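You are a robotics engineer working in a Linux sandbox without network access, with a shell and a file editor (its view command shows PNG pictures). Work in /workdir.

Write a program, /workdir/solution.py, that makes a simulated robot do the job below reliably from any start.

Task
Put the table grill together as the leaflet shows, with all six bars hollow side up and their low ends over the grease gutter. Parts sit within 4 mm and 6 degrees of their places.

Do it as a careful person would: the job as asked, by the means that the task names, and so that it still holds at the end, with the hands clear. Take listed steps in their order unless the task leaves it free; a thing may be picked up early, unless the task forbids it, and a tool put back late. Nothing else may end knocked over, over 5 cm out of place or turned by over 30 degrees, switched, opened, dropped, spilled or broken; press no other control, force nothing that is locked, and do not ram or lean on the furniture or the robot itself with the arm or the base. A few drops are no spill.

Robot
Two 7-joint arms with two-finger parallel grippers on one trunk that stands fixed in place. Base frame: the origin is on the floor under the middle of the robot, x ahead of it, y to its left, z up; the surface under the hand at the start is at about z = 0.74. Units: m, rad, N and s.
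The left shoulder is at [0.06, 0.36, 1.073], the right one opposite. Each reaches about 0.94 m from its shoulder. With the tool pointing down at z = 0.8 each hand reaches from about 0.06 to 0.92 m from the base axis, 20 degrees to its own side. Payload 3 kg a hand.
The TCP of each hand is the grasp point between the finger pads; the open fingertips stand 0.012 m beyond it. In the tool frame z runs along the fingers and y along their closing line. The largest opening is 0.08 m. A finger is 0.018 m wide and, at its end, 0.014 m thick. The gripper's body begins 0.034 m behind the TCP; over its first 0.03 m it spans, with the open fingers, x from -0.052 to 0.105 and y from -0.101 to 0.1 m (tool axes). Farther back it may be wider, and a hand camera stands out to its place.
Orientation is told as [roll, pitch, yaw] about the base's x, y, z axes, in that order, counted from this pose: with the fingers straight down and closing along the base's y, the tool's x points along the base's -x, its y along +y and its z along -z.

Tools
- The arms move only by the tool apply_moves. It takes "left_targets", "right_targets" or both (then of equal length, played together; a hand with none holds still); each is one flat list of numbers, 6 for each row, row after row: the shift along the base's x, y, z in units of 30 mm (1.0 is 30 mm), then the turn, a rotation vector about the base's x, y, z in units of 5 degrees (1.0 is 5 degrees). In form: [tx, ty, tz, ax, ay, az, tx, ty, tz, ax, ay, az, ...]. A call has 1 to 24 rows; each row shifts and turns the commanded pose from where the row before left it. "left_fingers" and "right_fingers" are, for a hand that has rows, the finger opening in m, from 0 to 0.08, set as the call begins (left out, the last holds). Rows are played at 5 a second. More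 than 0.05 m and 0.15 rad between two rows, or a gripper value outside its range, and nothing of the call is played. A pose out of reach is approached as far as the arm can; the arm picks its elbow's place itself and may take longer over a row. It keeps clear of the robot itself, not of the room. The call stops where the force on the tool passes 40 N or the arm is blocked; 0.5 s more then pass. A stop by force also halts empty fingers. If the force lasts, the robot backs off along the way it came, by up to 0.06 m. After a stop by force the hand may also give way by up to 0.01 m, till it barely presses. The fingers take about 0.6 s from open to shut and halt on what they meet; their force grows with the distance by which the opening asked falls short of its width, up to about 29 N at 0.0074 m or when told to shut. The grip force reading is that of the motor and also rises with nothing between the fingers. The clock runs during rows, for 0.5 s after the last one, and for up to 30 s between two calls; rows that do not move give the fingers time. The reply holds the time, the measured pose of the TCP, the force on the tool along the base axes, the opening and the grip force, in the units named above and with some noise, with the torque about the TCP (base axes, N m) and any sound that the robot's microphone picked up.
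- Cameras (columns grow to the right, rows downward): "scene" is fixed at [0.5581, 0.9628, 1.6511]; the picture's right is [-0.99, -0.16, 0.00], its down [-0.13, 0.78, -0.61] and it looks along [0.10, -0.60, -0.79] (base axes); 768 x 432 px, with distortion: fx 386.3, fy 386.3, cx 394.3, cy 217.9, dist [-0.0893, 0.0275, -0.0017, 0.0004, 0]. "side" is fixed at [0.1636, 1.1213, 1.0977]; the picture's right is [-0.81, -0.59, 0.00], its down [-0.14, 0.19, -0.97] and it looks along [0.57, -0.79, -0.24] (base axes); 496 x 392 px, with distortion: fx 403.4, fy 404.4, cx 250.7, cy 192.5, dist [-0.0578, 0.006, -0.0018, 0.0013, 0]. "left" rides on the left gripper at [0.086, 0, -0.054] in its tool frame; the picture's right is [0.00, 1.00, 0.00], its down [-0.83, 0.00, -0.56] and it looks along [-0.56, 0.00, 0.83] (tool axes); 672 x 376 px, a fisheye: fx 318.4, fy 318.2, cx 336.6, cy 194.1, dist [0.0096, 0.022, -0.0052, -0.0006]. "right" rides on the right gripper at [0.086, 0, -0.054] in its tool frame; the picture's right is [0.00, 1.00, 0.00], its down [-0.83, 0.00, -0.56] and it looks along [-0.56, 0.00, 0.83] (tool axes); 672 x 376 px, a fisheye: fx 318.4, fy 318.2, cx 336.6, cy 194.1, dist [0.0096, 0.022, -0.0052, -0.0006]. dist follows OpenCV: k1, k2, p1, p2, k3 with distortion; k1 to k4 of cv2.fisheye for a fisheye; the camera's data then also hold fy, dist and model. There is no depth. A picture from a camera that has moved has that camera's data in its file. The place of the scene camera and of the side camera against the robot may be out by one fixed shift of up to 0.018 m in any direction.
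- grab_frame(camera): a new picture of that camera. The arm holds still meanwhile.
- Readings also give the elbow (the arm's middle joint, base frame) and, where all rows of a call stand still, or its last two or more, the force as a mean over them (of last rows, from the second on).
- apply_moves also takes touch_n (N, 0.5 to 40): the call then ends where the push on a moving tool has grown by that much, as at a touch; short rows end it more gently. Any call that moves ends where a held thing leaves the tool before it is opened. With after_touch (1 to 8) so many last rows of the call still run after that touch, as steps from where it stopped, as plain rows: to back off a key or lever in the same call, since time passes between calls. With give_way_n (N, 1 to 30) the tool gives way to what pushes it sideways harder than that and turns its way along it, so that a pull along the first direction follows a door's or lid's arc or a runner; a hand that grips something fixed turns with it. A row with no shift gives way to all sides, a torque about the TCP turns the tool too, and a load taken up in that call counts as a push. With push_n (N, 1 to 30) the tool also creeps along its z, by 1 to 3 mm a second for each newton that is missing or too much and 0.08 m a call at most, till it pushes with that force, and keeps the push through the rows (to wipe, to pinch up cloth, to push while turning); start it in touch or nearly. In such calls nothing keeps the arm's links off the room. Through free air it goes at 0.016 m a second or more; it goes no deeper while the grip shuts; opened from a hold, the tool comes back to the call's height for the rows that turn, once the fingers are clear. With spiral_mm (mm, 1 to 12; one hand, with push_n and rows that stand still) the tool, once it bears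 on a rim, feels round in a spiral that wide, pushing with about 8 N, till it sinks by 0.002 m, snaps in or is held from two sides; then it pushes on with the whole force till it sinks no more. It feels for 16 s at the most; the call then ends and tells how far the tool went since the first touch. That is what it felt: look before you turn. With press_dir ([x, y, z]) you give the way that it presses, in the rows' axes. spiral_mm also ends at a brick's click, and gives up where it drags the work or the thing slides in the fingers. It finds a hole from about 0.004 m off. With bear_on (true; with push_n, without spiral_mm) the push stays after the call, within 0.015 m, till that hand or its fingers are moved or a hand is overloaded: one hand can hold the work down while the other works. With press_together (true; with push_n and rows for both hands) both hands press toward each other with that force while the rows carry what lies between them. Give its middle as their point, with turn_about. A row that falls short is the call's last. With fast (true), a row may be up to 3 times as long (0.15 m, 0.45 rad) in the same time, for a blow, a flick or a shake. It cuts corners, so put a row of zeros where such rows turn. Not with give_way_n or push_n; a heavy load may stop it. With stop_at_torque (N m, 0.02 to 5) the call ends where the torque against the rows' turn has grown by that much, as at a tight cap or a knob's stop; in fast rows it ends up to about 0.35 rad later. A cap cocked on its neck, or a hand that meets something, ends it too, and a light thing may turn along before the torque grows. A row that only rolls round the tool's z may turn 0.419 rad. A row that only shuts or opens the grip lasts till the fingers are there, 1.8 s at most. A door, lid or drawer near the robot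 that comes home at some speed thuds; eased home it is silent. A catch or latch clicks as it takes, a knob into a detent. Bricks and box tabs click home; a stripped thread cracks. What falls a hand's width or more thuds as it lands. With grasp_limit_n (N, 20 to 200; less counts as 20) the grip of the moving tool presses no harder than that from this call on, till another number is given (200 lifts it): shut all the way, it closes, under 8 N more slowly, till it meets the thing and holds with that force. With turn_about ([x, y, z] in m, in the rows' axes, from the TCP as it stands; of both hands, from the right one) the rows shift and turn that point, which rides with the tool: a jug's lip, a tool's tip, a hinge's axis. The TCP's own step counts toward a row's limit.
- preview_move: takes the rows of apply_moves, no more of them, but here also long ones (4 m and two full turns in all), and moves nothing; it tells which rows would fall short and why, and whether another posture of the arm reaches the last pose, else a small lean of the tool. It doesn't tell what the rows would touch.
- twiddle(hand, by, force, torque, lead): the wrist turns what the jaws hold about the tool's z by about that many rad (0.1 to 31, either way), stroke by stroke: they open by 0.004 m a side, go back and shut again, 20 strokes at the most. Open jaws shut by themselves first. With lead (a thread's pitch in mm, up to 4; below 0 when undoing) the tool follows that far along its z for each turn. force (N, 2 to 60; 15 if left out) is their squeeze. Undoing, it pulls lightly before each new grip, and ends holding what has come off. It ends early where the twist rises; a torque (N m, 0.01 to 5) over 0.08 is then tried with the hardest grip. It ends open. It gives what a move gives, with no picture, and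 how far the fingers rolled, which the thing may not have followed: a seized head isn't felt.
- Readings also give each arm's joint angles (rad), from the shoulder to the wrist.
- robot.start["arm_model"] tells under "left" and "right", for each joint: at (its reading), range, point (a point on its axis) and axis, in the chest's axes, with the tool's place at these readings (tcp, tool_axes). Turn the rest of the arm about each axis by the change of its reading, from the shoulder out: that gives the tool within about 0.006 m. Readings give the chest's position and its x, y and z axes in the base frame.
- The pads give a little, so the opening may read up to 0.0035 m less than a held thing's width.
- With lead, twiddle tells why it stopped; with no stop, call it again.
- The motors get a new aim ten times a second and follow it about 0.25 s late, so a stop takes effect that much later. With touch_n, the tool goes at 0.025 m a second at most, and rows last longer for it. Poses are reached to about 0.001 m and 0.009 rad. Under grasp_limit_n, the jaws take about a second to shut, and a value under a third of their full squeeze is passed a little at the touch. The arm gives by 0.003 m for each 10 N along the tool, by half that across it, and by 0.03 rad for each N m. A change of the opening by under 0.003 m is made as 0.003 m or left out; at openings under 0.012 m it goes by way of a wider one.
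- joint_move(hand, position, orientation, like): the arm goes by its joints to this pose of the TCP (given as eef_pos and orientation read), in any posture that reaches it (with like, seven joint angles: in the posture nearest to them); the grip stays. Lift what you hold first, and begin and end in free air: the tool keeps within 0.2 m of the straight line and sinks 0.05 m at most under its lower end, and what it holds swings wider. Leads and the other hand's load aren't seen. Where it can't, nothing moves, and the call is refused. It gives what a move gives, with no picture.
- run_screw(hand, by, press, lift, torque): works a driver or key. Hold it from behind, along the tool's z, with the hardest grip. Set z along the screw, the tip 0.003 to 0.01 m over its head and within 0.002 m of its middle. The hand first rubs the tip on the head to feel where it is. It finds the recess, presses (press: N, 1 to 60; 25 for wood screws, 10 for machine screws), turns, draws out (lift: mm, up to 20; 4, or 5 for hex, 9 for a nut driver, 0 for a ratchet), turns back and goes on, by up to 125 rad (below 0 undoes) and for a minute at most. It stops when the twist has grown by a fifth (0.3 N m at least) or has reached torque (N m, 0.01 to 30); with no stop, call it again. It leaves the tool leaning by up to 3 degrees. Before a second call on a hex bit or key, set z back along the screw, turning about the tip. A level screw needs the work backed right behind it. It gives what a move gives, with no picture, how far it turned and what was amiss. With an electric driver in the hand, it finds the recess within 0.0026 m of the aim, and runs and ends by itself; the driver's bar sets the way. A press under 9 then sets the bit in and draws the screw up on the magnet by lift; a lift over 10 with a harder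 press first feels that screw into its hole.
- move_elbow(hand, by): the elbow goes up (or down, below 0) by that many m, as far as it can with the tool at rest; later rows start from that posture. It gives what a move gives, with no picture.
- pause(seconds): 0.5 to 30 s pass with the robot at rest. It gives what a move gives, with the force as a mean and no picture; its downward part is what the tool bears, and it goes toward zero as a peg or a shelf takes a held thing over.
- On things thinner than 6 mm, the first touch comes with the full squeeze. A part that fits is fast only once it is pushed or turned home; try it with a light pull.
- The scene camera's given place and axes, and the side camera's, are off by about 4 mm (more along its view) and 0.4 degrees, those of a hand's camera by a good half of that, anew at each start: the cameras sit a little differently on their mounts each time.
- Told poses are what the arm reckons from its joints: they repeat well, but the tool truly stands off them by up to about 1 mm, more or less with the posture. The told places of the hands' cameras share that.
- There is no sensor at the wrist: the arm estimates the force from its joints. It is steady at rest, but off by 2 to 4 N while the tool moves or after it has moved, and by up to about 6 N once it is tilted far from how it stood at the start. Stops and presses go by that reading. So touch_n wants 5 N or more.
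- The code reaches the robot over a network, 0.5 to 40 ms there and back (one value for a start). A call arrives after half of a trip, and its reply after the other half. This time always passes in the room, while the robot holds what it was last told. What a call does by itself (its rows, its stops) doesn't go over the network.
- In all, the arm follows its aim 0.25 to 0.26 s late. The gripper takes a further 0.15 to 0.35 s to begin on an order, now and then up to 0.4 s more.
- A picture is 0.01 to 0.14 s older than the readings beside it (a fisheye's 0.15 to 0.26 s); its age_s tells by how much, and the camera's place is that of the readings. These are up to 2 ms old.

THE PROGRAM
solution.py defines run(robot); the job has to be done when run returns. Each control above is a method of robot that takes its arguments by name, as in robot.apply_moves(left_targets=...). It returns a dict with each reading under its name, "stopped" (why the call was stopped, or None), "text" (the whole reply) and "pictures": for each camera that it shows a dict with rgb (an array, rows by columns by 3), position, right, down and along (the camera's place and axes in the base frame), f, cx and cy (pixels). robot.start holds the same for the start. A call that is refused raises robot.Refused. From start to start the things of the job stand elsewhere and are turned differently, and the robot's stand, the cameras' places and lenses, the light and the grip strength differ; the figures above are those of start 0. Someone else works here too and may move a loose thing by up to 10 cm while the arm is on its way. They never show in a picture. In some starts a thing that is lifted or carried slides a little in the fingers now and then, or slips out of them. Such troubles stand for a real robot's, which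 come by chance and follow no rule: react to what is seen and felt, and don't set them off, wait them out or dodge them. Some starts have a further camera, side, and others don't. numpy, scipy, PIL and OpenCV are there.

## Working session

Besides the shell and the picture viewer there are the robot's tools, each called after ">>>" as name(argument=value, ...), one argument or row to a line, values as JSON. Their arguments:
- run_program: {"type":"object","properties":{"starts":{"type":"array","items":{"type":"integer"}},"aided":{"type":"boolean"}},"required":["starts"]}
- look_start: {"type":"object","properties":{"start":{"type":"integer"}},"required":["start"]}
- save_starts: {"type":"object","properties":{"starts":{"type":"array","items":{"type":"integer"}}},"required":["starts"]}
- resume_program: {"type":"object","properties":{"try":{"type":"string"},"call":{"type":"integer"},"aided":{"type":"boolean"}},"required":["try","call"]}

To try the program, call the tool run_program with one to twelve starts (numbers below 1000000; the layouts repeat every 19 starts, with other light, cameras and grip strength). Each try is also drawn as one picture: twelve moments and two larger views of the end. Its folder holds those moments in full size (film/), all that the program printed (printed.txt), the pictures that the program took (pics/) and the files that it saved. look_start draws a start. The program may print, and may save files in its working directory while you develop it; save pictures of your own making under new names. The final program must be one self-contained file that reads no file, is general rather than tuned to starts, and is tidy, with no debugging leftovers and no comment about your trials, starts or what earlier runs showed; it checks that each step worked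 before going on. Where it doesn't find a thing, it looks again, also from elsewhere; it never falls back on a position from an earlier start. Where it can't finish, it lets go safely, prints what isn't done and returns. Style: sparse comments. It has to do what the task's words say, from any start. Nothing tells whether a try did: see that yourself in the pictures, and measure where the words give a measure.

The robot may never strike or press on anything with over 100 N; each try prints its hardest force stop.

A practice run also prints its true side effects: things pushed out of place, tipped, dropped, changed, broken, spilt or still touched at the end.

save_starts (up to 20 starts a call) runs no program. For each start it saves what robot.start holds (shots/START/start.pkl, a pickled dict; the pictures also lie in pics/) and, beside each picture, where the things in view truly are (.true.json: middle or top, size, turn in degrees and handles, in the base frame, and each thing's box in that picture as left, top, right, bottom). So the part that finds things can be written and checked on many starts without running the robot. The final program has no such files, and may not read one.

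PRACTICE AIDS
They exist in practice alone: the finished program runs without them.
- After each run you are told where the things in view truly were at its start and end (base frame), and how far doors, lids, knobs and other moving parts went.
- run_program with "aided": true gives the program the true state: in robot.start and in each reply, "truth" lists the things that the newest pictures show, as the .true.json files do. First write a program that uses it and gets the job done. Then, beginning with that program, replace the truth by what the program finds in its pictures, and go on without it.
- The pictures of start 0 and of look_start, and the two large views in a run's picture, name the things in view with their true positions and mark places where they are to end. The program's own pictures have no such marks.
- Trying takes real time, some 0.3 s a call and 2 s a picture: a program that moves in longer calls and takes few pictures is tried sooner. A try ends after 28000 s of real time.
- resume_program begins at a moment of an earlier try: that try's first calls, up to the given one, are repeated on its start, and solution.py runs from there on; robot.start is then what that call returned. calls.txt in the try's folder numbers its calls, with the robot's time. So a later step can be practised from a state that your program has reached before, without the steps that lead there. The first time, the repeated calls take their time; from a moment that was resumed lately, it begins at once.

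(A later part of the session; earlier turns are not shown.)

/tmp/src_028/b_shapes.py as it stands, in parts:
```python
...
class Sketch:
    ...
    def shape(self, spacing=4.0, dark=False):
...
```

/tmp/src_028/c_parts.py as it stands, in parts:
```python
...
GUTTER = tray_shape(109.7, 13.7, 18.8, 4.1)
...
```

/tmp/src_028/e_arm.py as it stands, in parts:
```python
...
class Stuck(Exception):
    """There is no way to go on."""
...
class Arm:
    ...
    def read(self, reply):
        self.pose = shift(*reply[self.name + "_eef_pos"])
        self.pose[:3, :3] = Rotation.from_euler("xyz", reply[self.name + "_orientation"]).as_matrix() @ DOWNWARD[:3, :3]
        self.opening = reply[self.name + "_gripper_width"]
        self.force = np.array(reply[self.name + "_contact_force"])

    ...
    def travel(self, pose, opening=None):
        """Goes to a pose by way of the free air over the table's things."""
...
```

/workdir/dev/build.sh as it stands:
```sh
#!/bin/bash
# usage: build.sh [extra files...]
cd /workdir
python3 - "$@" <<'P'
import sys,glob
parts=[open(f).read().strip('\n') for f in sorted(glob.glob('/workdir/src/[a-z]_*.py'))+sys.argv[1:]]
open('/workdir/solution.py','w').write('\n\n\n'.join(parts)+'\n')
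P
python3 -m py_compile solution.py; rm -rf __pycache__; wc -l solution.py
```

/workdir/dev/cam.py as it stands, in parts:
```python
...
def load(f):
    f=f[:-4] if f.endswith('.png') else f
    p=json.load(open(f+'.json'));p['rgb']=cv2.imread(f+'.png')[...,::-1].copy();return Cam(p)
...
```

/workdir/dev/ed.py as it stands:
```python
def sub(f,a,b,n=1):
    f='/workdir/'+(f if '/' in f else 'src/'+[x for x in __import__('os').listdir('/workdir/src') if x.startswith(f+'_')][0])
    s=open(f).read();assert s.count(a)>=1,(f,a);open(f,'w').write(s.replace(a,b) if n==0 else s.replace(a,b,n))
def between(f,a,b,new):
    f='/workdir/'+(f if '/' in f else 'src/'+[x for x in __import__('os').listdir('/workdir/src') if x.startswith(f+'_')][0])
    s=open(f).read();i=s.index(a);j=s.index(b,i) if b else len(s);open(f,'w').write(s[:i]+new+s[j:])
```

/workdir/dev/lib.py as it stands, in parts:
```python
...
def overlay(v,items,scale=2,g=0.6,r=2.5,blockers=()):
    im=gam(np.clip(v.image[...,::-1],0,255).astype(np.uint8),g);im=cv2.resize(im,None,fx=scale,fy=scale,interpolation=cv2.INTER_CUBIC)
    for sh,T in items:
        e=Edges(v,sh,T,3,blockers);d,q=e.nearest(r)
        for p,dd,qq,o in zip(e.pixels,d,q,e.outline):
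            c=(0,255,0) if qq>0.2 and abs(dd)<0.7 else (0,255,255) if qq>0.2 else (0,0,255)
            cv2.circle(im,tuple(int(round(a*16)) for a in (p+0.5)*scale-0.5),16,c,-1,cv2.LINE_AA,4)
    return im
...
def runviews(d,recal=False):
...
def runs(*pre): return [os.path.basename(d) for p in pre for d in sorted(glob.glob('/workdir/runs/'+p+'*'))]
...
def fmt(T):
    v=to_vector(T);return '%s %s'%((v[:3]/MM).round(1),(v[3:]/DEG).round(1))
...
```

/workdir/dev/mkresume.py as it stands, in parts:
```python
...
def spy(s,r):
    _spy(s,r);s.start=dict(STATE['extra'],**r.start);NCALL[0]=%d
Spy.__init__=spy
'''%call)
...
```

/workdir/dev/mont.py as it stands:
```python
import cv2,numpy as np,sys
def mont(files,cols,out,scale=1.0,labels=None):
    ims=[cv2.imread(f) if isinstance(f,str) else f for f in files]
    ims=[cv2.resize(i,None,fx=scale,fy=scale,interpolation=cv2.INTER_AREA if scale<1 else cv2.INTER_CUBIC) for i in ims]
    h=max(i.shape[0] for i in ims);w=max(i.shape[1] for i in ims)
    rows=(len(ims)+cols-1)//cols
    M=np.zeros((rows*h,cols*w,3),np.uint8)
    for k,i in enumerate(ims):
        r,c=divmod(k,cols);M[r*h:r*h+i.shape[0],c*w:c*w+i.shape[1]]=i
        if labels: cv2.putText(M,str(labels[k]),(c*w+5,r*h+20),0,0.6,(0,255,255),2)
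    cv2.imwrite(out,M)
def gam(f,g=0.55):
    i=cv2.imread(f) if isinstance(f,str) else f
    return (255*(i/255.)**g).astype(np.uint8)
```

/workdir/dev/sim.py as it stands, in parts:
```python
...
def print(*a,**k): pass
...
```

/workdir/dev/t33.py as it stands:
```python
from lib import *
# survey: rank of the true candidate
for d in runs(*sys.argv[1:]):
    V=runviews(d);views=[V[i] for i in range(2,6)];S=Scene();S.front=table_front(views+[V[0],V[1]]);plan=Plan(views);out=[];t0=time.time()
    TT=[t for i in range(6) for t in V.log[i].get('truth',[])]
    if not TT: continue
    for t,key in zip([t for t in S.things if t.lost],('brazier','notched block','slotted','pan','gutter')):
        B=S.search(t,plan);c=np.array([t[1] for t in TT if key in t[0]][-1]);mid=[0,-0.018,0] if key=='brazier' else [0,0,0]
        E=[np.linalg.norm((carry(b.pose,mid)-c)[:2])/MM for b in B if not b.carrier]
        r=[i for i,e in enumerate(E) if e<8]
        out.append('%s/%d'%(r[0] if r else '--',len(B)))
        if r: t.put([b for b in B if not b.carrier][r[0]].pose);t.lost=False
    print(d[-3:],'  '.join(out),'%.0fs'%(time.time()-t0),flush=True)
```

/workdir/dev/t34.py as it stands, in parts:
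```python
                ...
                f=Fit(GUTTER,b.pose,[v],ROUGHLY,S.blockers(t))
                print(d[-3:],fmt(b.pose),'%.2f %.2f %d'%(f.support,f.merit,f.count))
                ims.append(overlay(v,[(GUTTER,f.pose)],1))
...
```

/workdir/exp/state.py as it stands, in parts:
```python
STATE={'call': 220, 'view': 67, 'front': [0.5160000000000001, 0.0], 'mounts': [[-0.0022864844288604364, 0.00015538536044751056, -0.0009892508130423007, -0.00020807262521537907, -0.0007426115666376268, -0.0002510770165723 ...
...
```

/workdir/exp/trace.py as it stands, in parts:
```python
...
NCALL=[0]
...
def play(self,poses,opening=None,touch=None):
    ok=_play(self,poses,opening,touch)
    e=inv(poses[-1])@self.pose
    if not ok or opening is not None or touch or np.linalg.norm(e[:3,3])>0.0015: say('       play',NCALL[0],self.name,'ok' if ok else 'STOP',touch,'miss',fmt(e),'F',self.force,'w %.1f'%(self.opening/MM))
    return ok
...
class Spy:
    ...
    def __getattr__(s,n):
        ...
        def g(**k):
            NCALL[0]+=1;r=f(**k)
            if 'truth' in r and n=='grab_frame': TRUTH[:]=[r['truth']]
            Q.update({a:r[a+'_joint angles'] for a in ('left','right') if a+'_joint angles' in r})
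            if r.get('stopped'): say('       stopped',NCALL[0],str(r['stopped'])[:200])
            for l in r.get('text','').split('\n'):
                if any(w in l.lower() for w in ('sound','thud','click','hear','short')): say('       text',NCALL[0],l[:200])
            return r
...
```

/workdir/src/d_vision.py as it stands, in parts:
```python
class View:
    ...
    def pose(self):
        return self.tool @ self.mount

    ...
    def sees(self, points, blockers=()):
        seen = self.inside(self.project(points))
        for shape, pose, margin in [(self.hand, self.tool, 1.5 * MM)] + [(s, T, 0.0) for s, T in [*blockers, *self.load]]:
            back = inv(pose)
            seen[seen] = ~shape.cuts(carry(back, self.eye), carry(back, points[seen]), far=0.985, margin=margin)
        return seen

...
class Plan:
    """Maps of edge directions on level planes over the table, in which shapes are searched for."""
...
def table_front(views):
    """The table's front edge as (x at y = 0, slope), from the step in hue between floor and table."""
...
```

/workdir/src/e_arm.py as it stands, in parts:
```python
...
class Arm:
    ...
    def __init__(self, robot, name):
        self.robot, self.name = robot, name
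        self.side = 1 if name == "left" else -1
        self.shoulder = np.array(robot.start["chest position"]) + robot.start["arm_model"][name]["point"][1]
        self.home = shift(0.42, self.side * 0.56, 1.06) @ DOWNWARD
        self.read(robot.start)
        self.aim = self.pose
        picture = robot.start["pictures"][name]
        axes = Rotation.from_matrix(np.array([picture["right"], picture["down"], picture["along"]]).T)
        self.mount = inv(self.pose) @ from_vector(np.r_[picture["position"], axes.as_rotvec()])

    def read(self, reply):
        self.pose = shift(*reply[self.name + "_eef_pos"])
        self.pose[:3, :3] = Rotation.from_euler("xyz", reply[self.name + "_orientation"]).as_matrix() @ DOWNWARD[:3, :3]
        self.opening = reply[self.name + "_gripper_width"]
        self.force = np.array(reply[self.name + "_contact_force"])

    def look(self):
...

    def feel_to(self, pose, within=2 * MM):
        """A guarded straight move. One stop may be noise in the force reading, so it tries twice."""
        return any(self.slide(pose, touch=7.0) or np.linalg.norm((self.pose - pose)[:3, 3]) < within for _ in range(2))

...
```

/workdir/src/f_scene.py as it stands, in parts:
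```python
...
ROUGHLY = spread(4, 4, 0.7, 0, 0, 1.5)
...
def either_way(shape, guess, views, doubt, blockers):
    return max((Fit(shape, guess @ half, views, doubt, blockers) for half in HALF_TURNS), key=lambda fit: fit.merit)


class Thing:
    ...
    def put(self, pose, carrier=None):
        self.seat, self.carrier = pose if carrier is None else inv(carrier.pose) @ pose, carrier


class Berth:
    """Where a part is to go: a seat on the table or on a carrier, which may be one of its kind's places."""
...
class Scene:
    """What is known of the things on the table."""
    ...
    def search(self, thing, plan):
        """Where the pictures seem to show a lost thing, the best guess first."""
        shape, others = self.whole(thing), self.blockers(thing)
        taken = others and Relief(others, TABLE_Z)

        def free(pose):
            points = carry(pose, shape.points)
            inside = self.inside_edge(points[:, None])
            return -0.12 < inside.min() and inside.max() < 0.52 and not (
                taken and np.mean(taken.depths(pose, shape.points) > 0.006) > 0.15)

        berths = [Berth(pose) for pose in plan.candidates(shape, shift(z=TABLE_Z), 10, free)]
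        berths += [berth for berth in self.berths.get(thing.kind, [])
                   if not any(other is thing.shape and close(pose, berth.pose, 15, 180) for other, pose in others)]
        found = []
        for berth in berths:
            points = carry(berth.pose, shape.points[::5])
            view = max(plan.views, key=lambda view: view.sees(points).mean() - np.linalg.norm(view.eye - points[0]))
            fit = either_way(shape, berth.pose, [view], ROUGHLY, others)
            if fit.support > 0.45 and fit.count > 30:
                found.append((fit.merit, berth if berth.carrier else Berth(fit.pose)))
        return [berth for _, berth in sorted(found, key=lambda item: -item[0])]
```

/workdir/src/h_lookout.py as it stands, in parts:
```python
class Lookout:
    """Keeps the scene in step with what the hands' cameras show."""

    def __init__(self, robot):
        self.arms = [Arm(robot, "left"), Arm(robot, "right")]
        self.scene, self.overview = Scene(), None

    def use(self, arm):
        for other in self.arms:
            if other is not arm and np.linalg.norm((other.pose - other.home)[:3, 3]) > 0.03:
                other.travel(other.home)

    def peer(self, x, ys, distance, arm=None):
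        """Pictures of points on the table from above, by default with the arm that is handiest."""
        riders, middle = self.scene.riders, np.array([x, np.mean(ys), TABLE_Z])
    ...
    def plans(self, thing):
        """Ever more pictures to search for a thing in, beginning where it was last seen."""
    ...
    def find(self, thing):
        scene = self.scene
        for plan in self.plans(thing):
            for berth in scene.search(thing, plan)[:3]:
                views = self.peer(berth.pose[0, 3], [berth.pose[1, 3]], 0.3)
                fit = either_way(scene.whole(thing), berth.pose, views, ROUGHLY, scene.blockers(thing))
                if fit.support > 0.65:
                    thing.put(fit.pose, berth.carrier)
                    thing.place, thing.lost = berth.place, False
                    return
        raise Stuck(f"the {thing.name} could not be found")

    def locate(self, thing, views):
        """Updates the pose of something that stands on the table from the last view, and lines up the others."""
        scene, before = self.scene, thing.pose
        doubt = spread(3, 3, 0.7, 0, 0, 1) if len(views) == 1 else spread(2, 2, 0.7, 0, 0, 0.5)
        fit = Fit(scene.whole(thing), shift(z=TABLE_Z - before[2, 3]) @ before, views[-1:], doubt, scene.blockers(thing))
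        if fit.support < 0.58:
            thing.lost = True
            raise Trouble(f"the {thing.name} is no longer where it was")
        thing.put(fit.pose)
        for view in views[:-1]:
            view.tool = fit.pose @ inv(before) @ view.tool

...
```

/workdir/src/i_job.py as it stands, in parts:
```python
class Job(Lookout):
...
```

View /workdir/dev/m1.png

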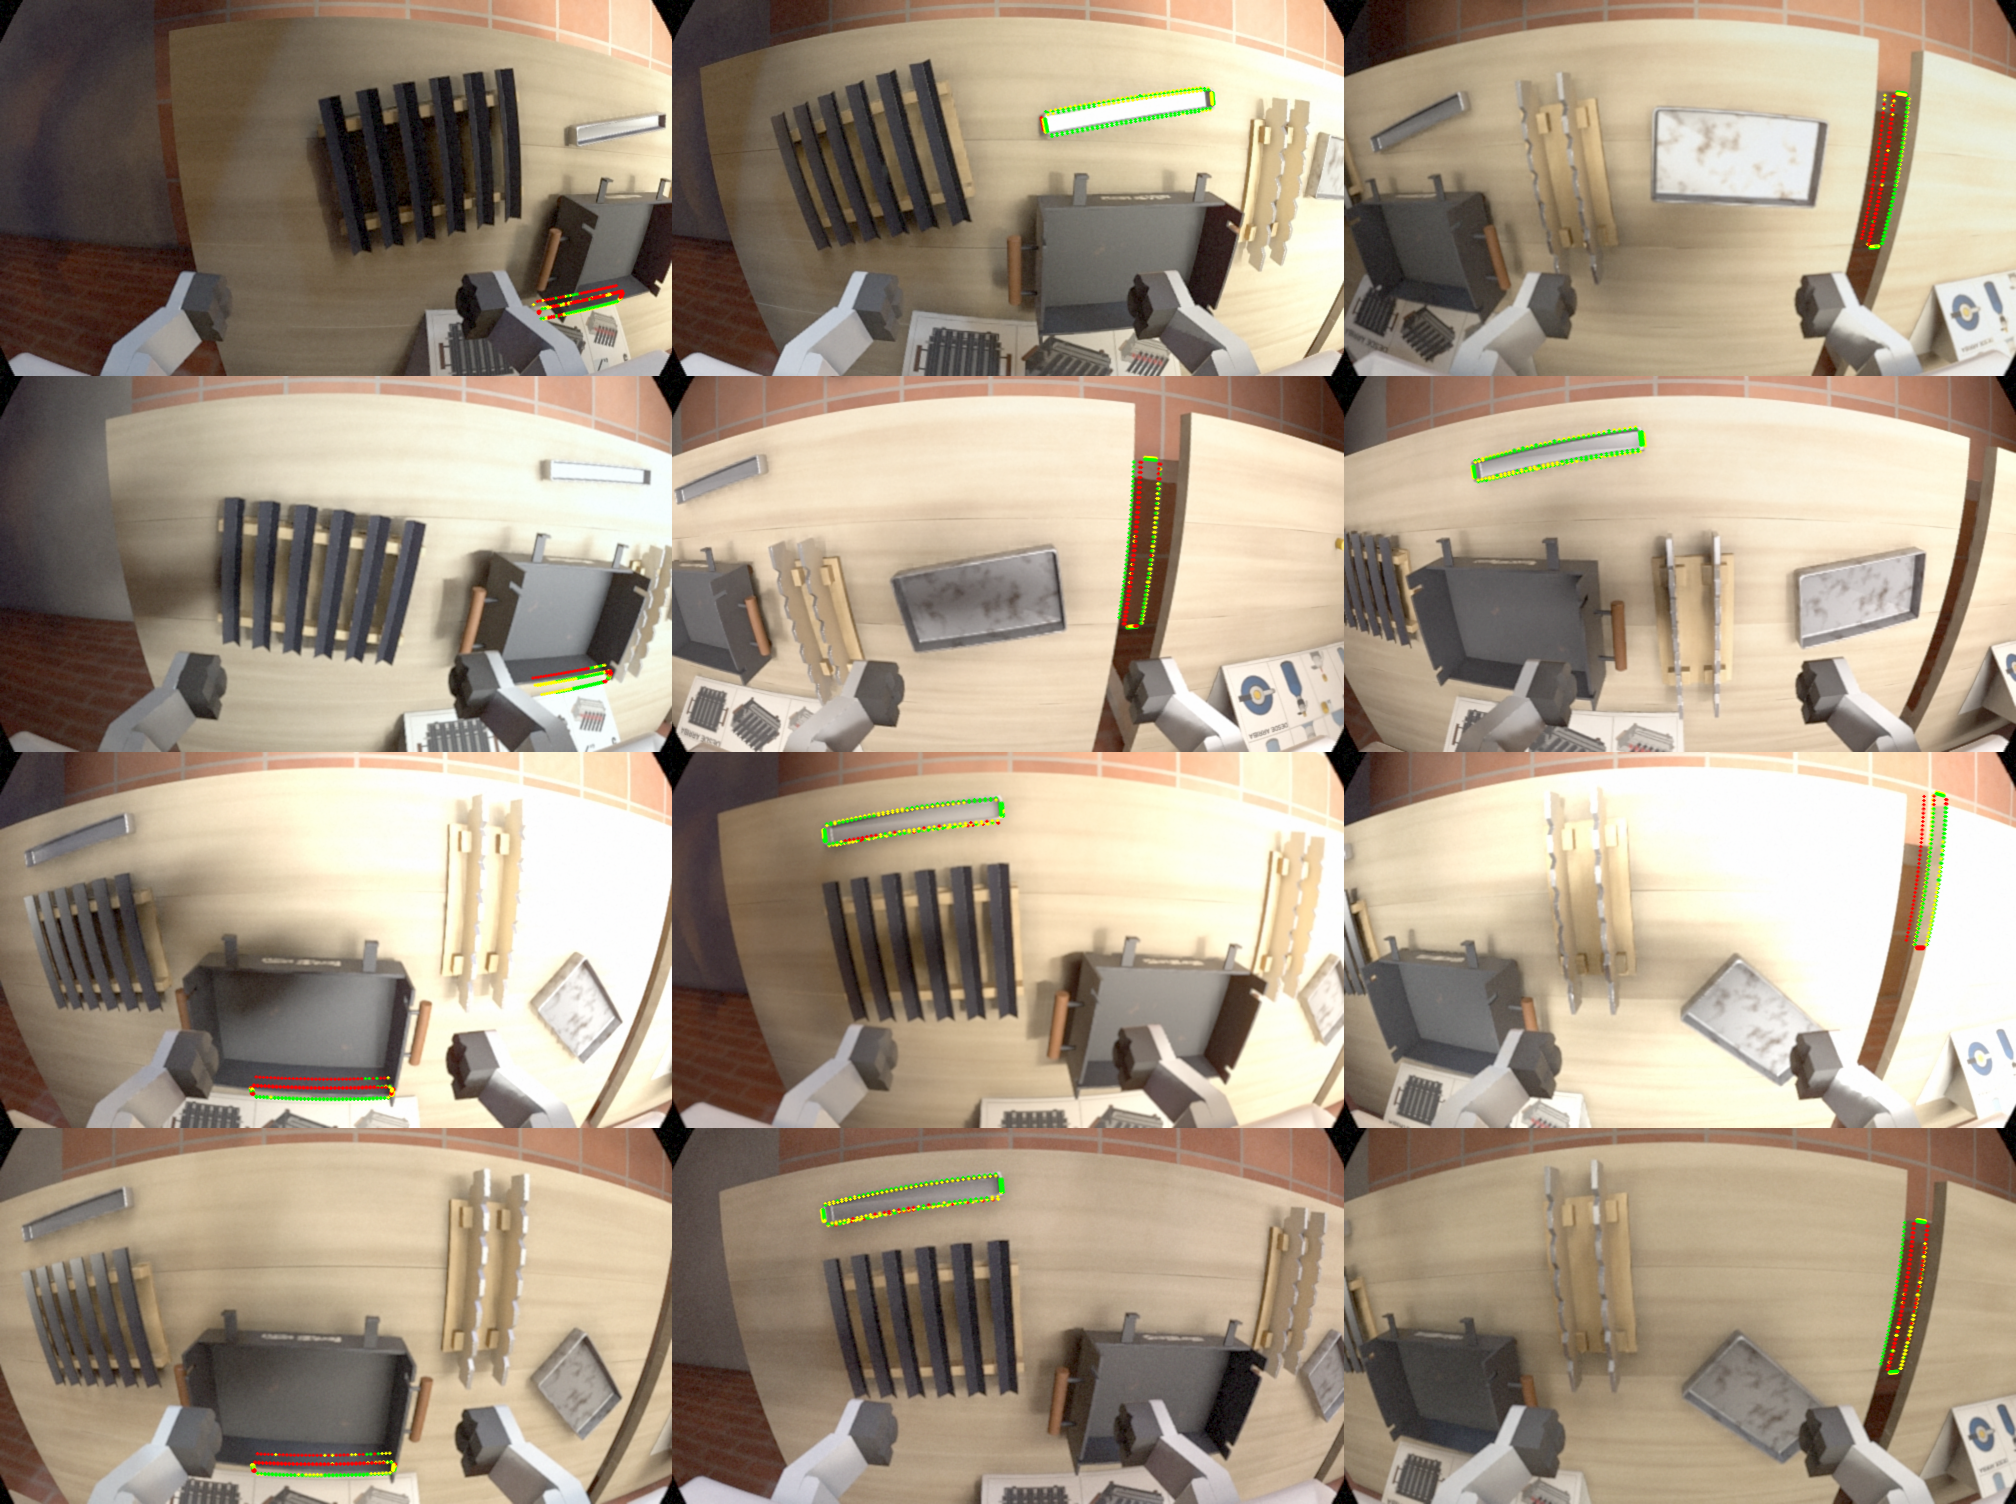

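```bash
cd /workdir/dev && cat > e1.py <<'E'
from ed import *
sub('f','''            view = max(plan.views, key=lambda view: view.sees(points).mean() - np.linalg.norm(view.eye - points[0]))
            fit = either_way(shape, berth.pose, [view], ROUGHLY, others)
            if fit.support > 0.45 and fit.count > 30:
                found.append((fit.merit, berth if berth.carrier else Berth(fit.pose)))
''','''            shown = {view: view.sees(points, others).mean() for view in plan.views}
            view = max(shown, key=lambda view: shown[view] - np.linalg.norm(view.eye - berth.pose[:3, 3]))
            if shown[view] > (0.3 if berth.carrier else 0.7):
                fit = either_way(shape, berth.pose, [view], ROUGHLY, others)
                found.append((fit.merit, berth if berth.carrier else Berth(fit.pose)))
''')
sub('f',"return [berth for _, berth in sorted(found, key=lambda item: -item[0])]","return [berth for merit, berth in sorted(found, key=lambda item: -item[0]) if merit > 0.9]")
E
python3 e1.py; export OMP_NUM_THREADS=1; timeout 570 python3 t33.py 028 027 023 2>&1 | tail -30; head -c 1500 ../runs/028_start118/calls.txt; python3 - <<'E'
import pickle
s=pickle.load(open('/workdir/shots/0/start.pkl','rb'));m=s['arm_model']['left'];print({k:v for k,v in m.items() if k in('range','at','axis')})
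E
```

```text
118 0/2  0/10  0/1  0/4  0/7 18s
119 0/2  0/9  0/1  0/4  0/8 18s
120 0/3  0/10  0/4  0/5  0/4 17s
Traceback (most recent call last):
  File "/workdir/dev/t33.py", line 8, in <module>
    B=S.search(t,plan);c=np.array([t[1] for t in TT if key in t[0]][-1]);mid=[0,-0.018,0] if key=='brazier' else [0,0,0]
  File "all_src", line 856, in search
  File "all_src", line 763, in pose
ValueError: matmul: Input operand 0 does not have enough dimensions (has 0, gufunc core with signature (n?,k),(k,m?)->(n?,m?) requires 1)
1 0.1 s grab_frame
2 0.1 s grab_frame
3 3.5 s apply_moves
4 6.4 s apply_moves
5 6.4 s grab_frame
6 9.2 s apply_moves
7 9.2 s grab_frame
8 12.3 s apply_moves
9 15.4 s apply_moves
10 15.5 s grab_frame
11 18.0 s apply_moves
12 18.0 s grab_frame
13 33.2 s apply_moves
14 36.2 s apply_moves
15 36.2 s grab_frame
16 38.9 s apply_moves
17 38.9 s grab_frame
18 42.3 s apply_moves
19 45.6 s apply_moves
20 45.6 s grab_frame
21 48.4 s apply_moves
22 48.4 s grab_frame
23 69.1 s apply_moves
24 73.6 s apply_moves
25 73.7 s grab_frame
26 75.7 s apply_moves
27 80.1 s apply_moves
28 80.2 s grab_frame
29 82.6 s apply_moves
30 84.3 s apply_moves
31 88.2 s apply_moves
32 90.8 s apply_moves
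33 93.1 s apply_moves
34 95.6 s apply_moves
35 95.7 s grab_frame
36 100.6 s apply_moves
37 100.6 s grab_frame
38 102.3 s apply_moves
39 108.2 s apply_moves
40 108.3 s grab_frame
41 109.5 s apply_moves
42 111.3 s apply_moves
43 112.8 s apply_moves
44 115.7 s apply_moves
45 120.1 s apply_moves
46 120.1 s grab_frame
47 121.4 s apply_moves
48 125.9 s apply_moves
49 126.0 s grab_frame
50 127.2 s apply_moves
51 129.8 s apply_moves
52 129.9 s grab_frame
53 131.8 s apply_moves
54 134.1 s apply_moves
55 136.4 s apply_moves
56 136.4 s grab_frame
57 140.9 s apply_moves
58 140.9 s grab_frame
59 142.8 s apply_moves
60 147.8 s apply_moves
61 147.8 s grab_frame
62 149.2 s apply_moves
63 151.4 s apply_moves
64 153.2 s apply_moves
65 156.1 s apply_moves
66 160.7 s apply_moves
67 160.7 s grab_frame
68 162.0 s apply_moves
69 165.2 {'at': [0.02688, -0.09861, 0.01187, 2.34869, 0.00087, 0.89082, 0.0384], 'range': [[-2.86234, 2.86234], [-1.72788, 1.72788], [-2.86234, 2.86234], [0.10472, 3.03687], [-2.86234, 2.86234], [-0.57596, 3.12414], [-3.64774, 2.07694]], 'axis': [[0.0, 0.0, -1.0], [0.0268, 0.9996, 0.0], [0.0985, -0.0026, -0.9951], [0.0387, 0.9993, 0.0012], [-0.7775, 0.0294, 0.6282], [0.0381, 0.9993, 0.0004], [-0.0007, -0.0004, 1.0]]}
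```

```bash
cd /workdir/dev && cat > e1.py <<'E'
from ed import *
sub('f',"            if shown[view] > (0.3 if berth.carrier else 0.7):","            if shown[view] > max(0.3, 0 if berth.carrier else 0.7 * view.sees(points).mean()):")
sub('e','''        self.force = np.array(reply[self.name + "_contact_force"])
''','''        self.joints = reply[self.name + "_joint angles"]
''')
sub('e','''        self.aim = self.pose
        picture''','''        self.aim, self.easy_posture = self.pose, list(self.joints)
        picture''')
sub('exp/trace.py',"'F',self.force,","'F',FORCE.get(self.name),")
sub('exp/trace.py',"            if r.get('stopped'):","            FORCE.update({a:np.array(r[a+'_contact_force']) for a in ('left','right') if a+'_contact_force' in r})\n            if r.get('stopped'):")
sub('exp/trace.py',"Q={}","Q={};FORCE={}")
E
python3 e1.py; grep -n "\.force" ../src/*; export OMP_NUM_THREADS=1; timeout 570 python3 t33.py 028 027 023 2>&1 | tr '\n' '|'
```

```text
118 0/2  0/10  0/1  0/4  0/7 17s|119 0/2  0/9  0/1  0/4  0/8 18s|120 0/3  0/10  0/4  0/5  0/5 17s|121 0/1  0/10  0/3  0/2  0/6 17s|122 0/3  0/10  0/3  0/3  0/4 18s|123 0/2  0/9  0/5  0/3  0/6 17s|124 0/2  0/10  0/1  0/4  0/4 17s|125 0/2  0/7  0/4  0/5  0/2 17s|128 0/2  0/10  0/3  0/5  0/4 17s|129 0/1  0/10  0/4  0/5  0/4 17s|130 0/3  0/10  0/3  0/4  0/3 17s|131 0/3  0/9  0/3  0/4  2/6 18s|126 0/2  0/10  0/2  0/5  0/5 18s|127 0/3  0/7  0/3  0/5  0/5 17s|107 0/3  0/10  0/4  0/6  0/7 18s|108 0/3  0/8  0/3  0/2  0/3 18s|109 0/1  0/9  0/3  0/1  0/2 18s|110 0/1  0/10  0/7  0/4  0/4 18s|111 0/3  0/10  0/6  0/4  0/5 19s|112 0/3  0/10  0/3  0/5  1/5 18s|113 0/4  0/10  0/2  0/3  0/6 18s|114 0/4  0/10  0/1  0/2  0/3 18s|115 0/2  0/8  0/5  0/4  0/3 18s|116 0/3  0/10  0/1  0/4  0/5 18s|117 0/1  0/8  0/2  0/2  0/4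 19s|
```

```bash
cd /workdir/dev && cat > t35.py <<'E'
from lib import *
ims=[]
_e=either_way
def either_way(shape,guess,views,doubt,bl):
    f=_e(shape,guess,views,doubt,bl)
    if shape.points.shape==GUTTER.points.shape and f.merit>1.0:
        print(fmt(guess),'->',fmt(f.pose),'%.2f %.2f %d'%(f.support,f.merit,f.count));ims.append(overlay(views[0],[(GUTTER,f.pose)],1,blockers=bl))
    return f
import lib;lib.either_way=either_way
for d in runs(*sys.argv[1:]):
    print(d)
    V=runviews(d);views=[V[i] for i in range(2,6)];S=Scene();S.front=table_front(views+[V[0],V[1]]);plan=Plan(views);out=[];t0=time.time()
    for t in [t for t in S.things if t.lost]:
        B=S.search(t,plan)
        t.put(B[0].pose);t.lost=False
    print([t[1:3] for i in range(6) for t in V.log[i].get('truth',[]) if 'gutter' in t[0]][-1])
mont(ims,3,'m1.png')
E
export OMP_NUM_THREADS=1; python3 t35.py 028_start131 023_start112
```

```text
028_start131
[580. 117. 740.] [ 0.  0. 96.] -> [580.3 117.3 739.9] [ -0.   -0.  -84.8] 0.55 1.17 190
[619. 750. 740.] [  -0.   -0. -180.] -> [616.5 763.7 740.3] [-0.   0.  -0.2] 0.60 1.03 200
[697. 720. 740.] [0. 0. 0.] -> [695.1 722.9 740.1] [ -0.    0.  179.9] 0.60 1.22 200
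[724. 747. 740.] [0. 0. 0.] -> [720.3 763.4 740.2] [-0.   0.  -0.2] 0.63 1.00 195
[940. 162. 740.] [ 0.  0. 90.] -> [939.6 160.2 740. ] [-0.   0.  90.6] 0.58 1.20 108
[[0.581, 0.12, 0.75], 95.0]
023_start112
[583. 120. 740.] [  0.   0. -84.] -> [582.6 118.2 739.9] [ -0.  -0. -85.] 0.76 1.45 190
[700. 747. 740.] [  -0.   -0. -180.] -> [697.5 762.4 740.4] [ -0.   0. 180.] 0.58 1.02 200
[727. 747. 740.] [0. 0. 0.] -> [726.4 762.4 740.4] [-0. -0. -0.] 0.65 1.32 181
[943. 153. 740.] [  0.   0. -90.] -> [942.9 156.2 740. ] [-0.   0.  90.7] 0.61 1.54 109
[700. 717. 740.] [  -0.   -0. -180.] -> [699.4 722.3 740.1] [   0.   -0. -180.] 0.50 1.12 200
[[0.581, 0.12, 0.75], 95.0]
```

```bash
cd /workdir/dev && cat > e1.py <<'E'
from ed import *
sub('h','''        for plan in self.plans(thing):
            for berth in scene.search(thing, plan)[:3]:
                views = self.peer(berth.pose[0, 3], [berth.pose[1, 3]], 0.3)
''','''        for plan, aside in zip(self.plans(thing), (0, 0.07, -0.07, 0)):
            for berth in scene.search(thing, plan)[:4]:
                views = self.peer(berth.pose[0, 3], [berth.pose[1, 3] + aside], 0.3)
''')
E
python3 e1.py; ./build.sh exp/common.py exp/trace.py
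```

```text
1560 solution.py
```

>>> run_program(
  starts=[132,137],
  aided=true,
)

```text
start 132: the program ran to its end; ended at 522 s after 270 calls; force stops 0; side effects: none; picture: runs/029_start132/film.png
truly, at the start (base frame, m): table brazier middle [0.813, 0.073, 0.789], turned -102.0 degrees; coal pan middle [0.852, 0.469, 0.754], turned 21.0 degrees; grease gutter middle [0.639, 0.054, 0.75], turned 83.0 degrees; notched rail middle [0.74, 0.34, 0.771], turned 0.0 degrees; notched rail middle [0.74, 0.29, 0.771], turned 0.0 degrees; grill bar middle [0.806, -0.187, 0.769], turned -116.0 degrees; grill bar middle [0.789, -0.223, 0.769], turned -116.0 degrees; grill bar middle [0.771, -0.259, 0.769], turned -116.0 degrees; grill bar middle [0.753, -0.295, 0.769], turned -116.0 degrees; grill bar middle [0.736, -0.331, 0.769], turned -116.0 degrees; grill bar middle [0.718, -0.366, 0.769], turned -116.0 degrees; slotted block middle [0.74, 0.315, 0.752], turned -90.0 degrees; notched block middle [0.762, -0.277, 0.754], turned -116.0 degrees
truly, at the end (base frame, m): table brazier middle [0.675, 0.043, 0.789], turned -101.0 degrees; coal pan middle [0.692, 0.04, 0.778], turned 79.0 degrees; grease gutter middle [0.595, 0.059, 0.808], turned 79.0 degrees; notched rail middle [0.633, 0.051, 0.823], turned -101.0 degrees; notched rail middle [0.75, 0.028, 0.831], turned -101.0 degrees; grill bar middle [0.683, 0.06, 0.846], turned -101.0 degrees; grill bar middle [0.69, 0.095, 0.846], turned -101.0 degrees; grill bar middle [0.697, 0.131, 0.846], turned -101.0 degrees; grill bar middle [0.676, 0.025, 0.846], turned -101.0 degrees; grill bar middle [0.669, -0.011, 0.846], turned -101.0 degrees; grill bar middle [0.663,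 -0.046, 0.846], turned -101.0 degrees
The grill is put together.
real 481 cpu 49

start 137: the program ran to its end; ended at 466 s after 241 calls; force stops 0; side effects: none; picture: runs/029_start137/film.png
truly, at the start (base frame, m): table brazier middle [0.778, 0.216, 0.789], turned -87.0 degrees; coal pan middle [0.781, 0.685, 0.754], turned 149.0 degrees; grease gutter middle [0.634, 0.341, 0.75], turned -92.0 degrees; notched rail middle [0.779, 0.533, 0.771], turned -1.0 degrees; notched rail middle [0.778, 0.483, 0.771], turned -1.0 degrees; grill bar middle [0.685, -0.012, 0.769], turned -68.0 degrees; grill bar middle [0.701, -0.049, 0.769], turned -68.0 degrees; grill bar middle [0.716, -0.086, 0.769], turned -68.0 degrees; grill bar middle [0.731, -0.123, 0.769], turned -68.0 degrees; grill bar middle [0.746, -0.16, 0.769], turned -68.0 degrees; grill bar middle [0.762, -0.197, 0.769], turned -68.0 degrees; notched block middle [0.723, -0.104, 0.754], turned -68.0 degrees
truly, at the end (base frame, m): table brazier middle [0.778, 0.216, 0.789], turned -87.0 degrees; coal pan middle [0.796, 0.217, 0.778], turned 94.0 degrees; grease gutter middle [0.697, 0.211, 0.808], turned -87.0 degrees; notched rail middle [0.736, 0.213, 0.823], turned -87.0 degrees; notched rail middle [0.856, 0.22, 0.831], turned -87.0 degrees; grill bar middle [0.784, 0.198, 0.846], turned -87.0 degrees; grill bar middle [0.782, 0.234, 0.846], turned -87.0 degrees; grill bar middle [0.78, 0.27, 0.846], turned -87.0 degrees; grill bar middle [0.778, 0.306, 0.846], turned -87.0 degrees; grill bar middle [0.788, 0.126, 0.846], turned -87.0 degrees; grill bar middle [0.786, 0.162, 0.846], turned -87.0 degrees
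The grill is put together.
real 415 cpu 44
```

```bash
cd /workdir && python3 dev/grade.py 029; for s in 132 137; do grep -E "^(pick|find|drag|!!|survey|inspect|finish)" runs/029_start$s/trace.txt | sed -E 's/^(\S+ \S+ ?\S*) .* call ([0-9]+) .* q/\1 \2 q/' | awk 'NR<8||NR%3==0' | cut -c1-140; done; grep -B2 -E "^find" runs/029_start132/trace.txt | grep fit | cut -c1-110
```

```text
029_start132 worst 1.7 pan (-0,-1,0) gut (-0,-0,0) rail (0,-1,0) (0,-2,0) bar y (-1,-1,-1,-2,-2,-1) drag1 find5 
029_start137 worst 1.3 pan (-0,0,0) gut (1,0,0) rail (1,-0,0) (0,0,0) bar y (-1,-1,-1,-1,-1,-1) find5 
survey  call 0 t 0 cpu 1 q
find brazier call 12 t 15 cpu 1 q [-0.2 -0.4 -0.3  2.5 -0.1  1.  -0.4] [ 0.5  0.6  0.1  1.3 -0.   1.3  0.6]
find bar 15 q [ 0.3  0.7  0.1  1.3 -0.1  1.   0.4] [-0.1 -0.4 -0.4  2.5 -0.2  1.  -0.4]
find rail 18 q [-0.2 -0.4 -0.3  2.5 -0.1  1.  -0.4] [ 0.2  0.9 -0.1  1.   0.1  1.5  0.1]
find coal 21 q [ 0.1  0.7 -0.   1.3  0.   1.4  0. ] [-0.1 -0.4 -0.4  2.5 -0.2  1.  -0.4]
find gutter call 23 t 58 cpu 19 q [-0.1  1.  -0.1  0.9  0.   1.4 -0.2] [-0.1 -0.4 -0.4  2.5 -0.2  1.  -0.4]
pick left gutter 25 q [0.4 0.6 0.1 1.5 0.1 1.3 0.4] [-0.1 -0.4 -0.4  2.5 -0.2  1.  -0.4]
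pick left coal 56 q [ 0.4  0.7  0.2  1.3 -0.3  1.3 -1.1] [-0.1 -0.4 -0.4  2.5 -0.2  1.  -0.4]
inspect left 96 q [ 0.3  0.6  0.2  1.8 -0.2  0.8 -1.2] [-0.1 -0.4 -0.4  2.5 -0.2  1.  -0.4]
pick left gutter 119 q [ 0.4  0.6  0.2  1.3 -0.4  1.3 -1.1] [-0.1 -0.4 -0.4  2.5 -0.2  1.  -0.4]
inspect right 160 q [-0.1 -0.4 -0.4  2.5 -0.2  1.  -0.4] [ 0.6  0.5 -0.1  1.8 -0.   0.7  0.7]
pick right bar 183 q [-0.1 -0.4 -0.4  2.5 -0.2  1.  -0.4] [0.4 0.7 0.  1.1 0.1 1.5 0.6]
inspect right ['bar', 223 q [-0.1 -0.4 -0.4  2.5 -0.2  1.  -0.4] [ 0.6  0.7 -0.1  1.6 -0.   0.9  0.8]
pick right bar 246 q [-0.1 -0.4 -0.4  2.5 -0.2  1.  -0.4] [0.5 0.9 0.  0.8 0.2 1.7 0.7]
finish  call 269 t 478 cpu 49 q [-0.1 -0.4 -0.4  2.5 -0.2  1.  -0.4] [0.5 0.9 0.1 0.8 0.1 1.7 0.7]
survey  call 0 t 0 cpu 1 q
find brazier call 12 t 14 cpu 1 q [-0.2 -0.4 -0.3  2.5 -0.1  1.  -0.4] [0.5 0.6 0.1 1.3 0.  1.3 0.6]
find bar 15 q [0.2 0.7 0.  1.3 0.  1.2 0.2] [ 0.  -0.5 -0.5  2.5 -0.2  1.  -0.3]
find rail 18 q [-0.2 -0.4 -0.3  2.5 -0.1  1.  -0.4] [ 0.4  0.9 -0.1  1.   0.2  1.5  0.3]
find coal 21 q [-0.1  1.  -0.1  0.8  0.1  1.6 -0.2] [ 0.  -0.5 -0.5  2.5 -0.2  1.  -0.3]
find gutter call 23 t 55 cpu 19 q [-0.3  0.9 -0.2  0.9  0.1  1.4 -0.5] [ 0.  -0.5 -0.5  2.5 -0.2  1.  -0.3]
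pick left coal 25 q [ 0.1  0.4 -0.1  1.8  0.   1.2  0. ] [ 0.  -0.5 -0.5  2.5 -0.2  1.  -0.3]
pick left rail 46 q [ 0.2  0.9  0.1  1.  -0.3  1.3 -1.1] [ 0.  -0.5 -0.5  2.5 -0.2  1.  -0.3]
inspect left ['rail', 87 q [ 0.2  1.1 -0.2  0.8  0.6  1.2  1.5] [ 0.  -0.5 -0.5  2.5 -0.2  1.  -0.3]
pick left bar 111 q [ 0.3  0.5 -0.   1.6 -0.3  1.2 -1.1] [ 0.  -0.5 -0.5  2.5 -0.2  1.  -0.3]
inspect left ['bar', 151 q [ 0.4  0.7 -0.2  1.6  0.2  0.8  0.2] [ 0.  -0.5 -0.5  2.5 -0.2  1.  -0.3]
pick left bar 174 q [ 0.3  0.6 -0.2  1.3  0.1  1.4  0.2] [ 0.  -0.5 -0.5  2.5 -0.2  1.  -0.3]
inspect right ['bar', 215 q [-0.  -0.4 -0.4  2.5 -0.2  1.  -0.3] [ 0.8  1.1 -0.3  1.   0.   0.7  0.6]
inspect right ['gutter', 238 q [-0.  -0.4 -0.4  2.5 -0.2  1.  -0.3] [ 1.   1.  -0.5  0.8  0.3  1.2  0.6]
     fit brazier+ v [6] d [ 0.2 -1.1 -0.2] [-0. -0.  0.] sup 0.95 n 331 err [0.1 0.1 0.1 0.  0.  0. ]
     fit brazier+ v [6] d [-0.2  1.  -0.1] [0. 0. 0.] sup 0.62 n 334 err [0.1 0.1 0.2 0.  0.  0.1]
     fit bar stand+ v [7] d [ 0.1 -0.1  0.3] [-0.   0.  -0.1] sup 0.96 n 494 err [0.1 0.1 0.2 0.  0.  0. ]
     fit bar stand+ v [7] d [-0.1  0.1  0.3] [ 0.  -0.  -0.1] sup 0.96 n 494 err [0.1 0.1 0.2 0.  0.  0. ]
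     fit rail stand+ v [8] d [0.3 0.8 0.3] [-0. -0. -0.] sup 0.93 n 434 err [0.1 0.1 0.3 0.  0.  0. ]
     fit rail stand+ v [8] d [-0.3 -0.8  0.3] [ 0.  0. -0.] sup 0.93 n 434 err [0.1 0.1 0.3 0.  0.  0. ]
     fit pan+ v [9] d [-0.  -0.3  0.3] [-0. -0.  0.] sup 0.88 n 270 err [0.1 0.1 0.2 0.  0.  0.1]
     fit pan+ v [9] d [0.  0.3 0.3] [0. 0. 0.] sup 0.87 n 270 err [0.1 0.1 0.2 0.  0.  0.1]
```

```bash
cd /workdir/dev && cat > e1.py <<'E'
from ed import *
sub('e','''    def feel_to(self''','''    def unwind(self):
        """Goes back to an easy posture if the upper arm has turned far round."""
        if max(abs(self.joints[0]), abs(self.joints[2])) > 1.8:
            self.travel(self.home)
            self.read(self.robot.joint_move(hand=self.name, position=self.home[:3, 3].tolist(),
                                            orientation=[0.0, 0.0, 0.0], like=self.easy_posture))
            self.aim = self.pose

    def feel_to(self''')
sub('h','''                other.travel(other.home)
''','''                other.travel(other.home)
        if arm:
            arm.unwind()
''')
sub('h','if fit.support > 0.65:','if fit.support > SEEN:')
sub('h','if fit.support < 0.58:','if fit.support < SEEN:')
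sub('h','class Lookout:','SEEN = 0.65\n\n\nclass Lookout:')
E
python3 e1.py; cd ..; grep -E "^(pick|find|drag|!!|survey|inspect|finish)" runs/028_start118/trace.txt | sed -E 's/^(\S+ \S+ ?\S*) .* call ([0-9]+) .*/\1 \2/' | sed -n 20,50p | cut -c1-60; python3 dev/mkresume.py 028_start118 202; dev/build.sh exp/common.py exp/trace.py exp/state.py
```

```text
find gutter call 148 t 416 cpu 44
pick left gutter 161
pick left gutter 181
inspect left 200
pick left bar 202
!! Trouble the fingers did not get hold of the bar
pick left bar 211
!! Trouble the fingers did not get hold of the bar
pick right bar 225
inspect right 246
pick left bar 248
inspect left ['bar', 272
pick right bar 274
inspect right ['bar', 294
pick right bar 296
inspect right ['bar', 315
pick right bar 317
inspect right ['bar', 336
pick left bar 338
inspect left ['bar', 358
inspect left ['gutter', 360
finish  call 364 t 823 cpu 68
snapshot at call 202
1594 solution.py
```

>>> resume_program(
  try="028_start118",
  call=202,
  aided=true,
)

```text
start 118: the program ran to its end; ended at 419 s after 0 calls; force stops 0; side effects: none; picture: runs/030_start118/film.png
truly, at the start (base frame, m): table brazier middle [0.778, 0.216, 0.789], turned -87.0 degrees; coal pan middle [0.781, 0.685, 0.754], turned 149.0 degrees; grease gutter middle [0.634, 0.341, 0.75], turned -92.0 degrees; notched rail middle [0.779, 0.533, 0.771], turned -1.0 degrees; notched rail middle [0.778, 0.483, 0.771], turned -1.0 degrees; grill bar middle [0.685, -0.012, 0.769], turned -68.0 degrees; grill bar middle [0.701, -0.049, 0.769], turned -68.0 degrees; grill bar middle [0.716, -0.086, 0.769], turned -68.0 degrees; grill bar middle [0.731, -0.123, 0.769], turned -68.0 degrees; grill bar middle [0.746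, -0.16, 0.769], turned -68.0 degrees; grill bar middle [0.762, -0.197, 0.769], turned -68.0 degrees; notched block middle [0.723, -0.104, 0.754], turned -68.0 degrees
truly, at the end (base frame, m): table brazier middle [0.657, 0.217, 0.789], turned -87.0 degrees; coal pan middle [0.675, 0.219, 0.778], turned 94.0 degrees; grease gutter middle [0.576, 0.213, 0.808], turned -86.0 degrees; notched rail middle [0.616, 0.214, 0.823], turned -87.0 degrees; notched rail middle [0.735, 0.221, 0.831], turned -87.0 degrees; grill bar middle [0.685, -0.012, 0.769], turned -68.0 degrees; grill bar middle [0.701, -0.049, 0.769], turned -68.0 degrees; grill bar middle [0.716, -0.086, 0.769], turned -68.0 degrees; grill bar middle [0.731, -0.123, 0.769], turned -68.0 degrees; grill bar middle [0.746, -0.16, 0.769], turned -68.0 degrees; grill bar middle [0.762, -0.197, 0.769], turned -68.0 degrees; notched block middle [0.723, -0.104, 0.754], turned -68.0 degrees; slotted block middle [0.778, 0.508, 0.752], turned -91.0 degrees
lution.py", line 1110, in __init__
    self.arms = [Arm(robot, "left"), Arm(robot, "right")]
                                     ~~~^^^^^^^^^^^^^^^^
  File "solution.py", line 567, in __init__
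    picture = robot.start["pictures"][name]
              ~~~~~~~~~~~~~~~~~~~~~~~^^^^^^
KeyError: 'right'

real 207 cpu 1
```

```bash
cd /workdir/dev && cat > e1.py <<'E'
from ed import *
sub('dev/mkresume.py',"s.start=dict(STATE['extra'],**r.start);NCALL[0]=%d","s.start=dict(STATE['extra'],**r.start);NCALL[0]=%d\n    s.start['pictures']={a:r.grab_frame(camera=a)['pictures'][a] for a in ('left','right')}")
E
python3 e1.py; cd ..; python3 dev/mkresume.py 028_start118 202; cat > exp/x10.py <<'E'
_step=Job.step
NS=[0]
def step(self):
    NS[0]+=1
    if NS[0]>STEPS: raise Stuck('enough')
    _step(self)
Job.step=step
STEPS=3
E
dev/build.sh exp/common.py exp/trace.py exp/state.py exp/x10.py
```

```text
snapshot at call 202
1605 solution.py
```

>>> resume_program(
  try="028_start118",
  call=202,
  aided=true,
)

```text
start 118: the program ran to its end; ended at 468 s after 26 calls; force stops 0; side effects: none; picture: runs/031_start118/film.png
truly, at the start (base frame, m): table brazier middle [0.778, 0.216, 0.789], turned -87.0 degrees; coal pan middle [0.781, 0.685, 0.754], turned 149.0 degrees; grease gutter middle [0.634, 0.341, 0.75], turned -92.0 degrees; notched rail middle [0.779, 0.533, 0.771], turned -1.0 degrees; notched rail middle [0.778, 0.483, 0.771], turned -1.0 degrees; grill bar middle [0.685, -0.012, 0.769], turned -68.0 degrees; grill bar middle [0.701, -0.049, 0.769], turned -68.0 degrees; grill bar middle [0.716, -0.086, 0.769], turned -68.0 degrees; grill bar middle [0.731, -0.123, 0.769], turned -68.0 degrees; grill bar middle [0.746, -0.16, 0.769], turned -68.0 degrees; grill bar middle [0.762, -0.197, 0.769], turned -68.0 degrees; notched block middle [0.723, -0.104, 0.754], turned -68.0 degrees
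truly, at the end (base frame, m): table brazier middle [0.657, 0.217, 0.789], turned -87.0 degrees; coal pan middle [0.675, 0.219, 0.778], turned 94.0 degrees; grease gutter middle [0.576, 0.213, 0.808], turned -86.0 degrees; notched rail middle [0.616, 0.214, 0.823], turned -87.0 degrees; notched rail middle [0.735, 0.221, 0.831], turned -87.0 degrees; grill bar middle [0.659, 0.271, 0.846], turned -87.0 degrees; grill bar middle [0.701, -0.049, 0.769], turned -68.0 degrees; grill bar middle [0.716, -0.086, 0.769], turned -68.0 degrees; grill bar middle [0.731, -0.123, 0.769], turned -68.0 degrees; grill bar middle [0.746, -0.16, 0.769], turned -68.0 degrees; grill bar middle [0.762, -0.197, 0.769], turned -68.0 degrees
Stopping: enough.
Not done: a bar is not in its place, a bar is not in its place, a bar is not in its place, a bar is not in its place, a bar is not in its place.
real 36 cpu 3
```

```bash
cd /workdir; grep -E "^(pick|find|drag|!!|survey|inspect|finish|place)|stopped|STOP" runs/031*/trace.txt | sed -E 's/^(\S+ \S+ ?\S*) .* call ([0-9]+) .* q/\1 \2 q/' | cut -c1-140; tail -n +203 runs/031*/calls.txt | head -8
```

```text
pick left bar 202 q
place left bar 213 q [ 0.8  0.9 -0.3  1.5  0.3  0.8  0.8] [ 0.5 -0.7 -0.9  2.5 -0.5  1.2 -0.1]
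inspect left 223 q [ 0.6  0.4 -0.5  2.1  0.3  0.6  0. ] [ 0.5 -0.7 -0.9  2.5 -0.5  1.2 -0.1]
finish  call 225 t 35 cpu 3 q [ 0.6  0.4 -0.5  1.6  0.2  1.5  0. ] [ 0.5 -0.7 -0.9  2.5 -0.5  1.2 -0.1]
203 419.4 s grab_frame
204 419.5 s grab_frame
205 423.4 s apply_moves
206 425.2 s joint_move
207 431.6 s apply_moves
208 431.6 s grab_frame
209 433.5 s apply_moves
210 439.3 s apply_moves
```

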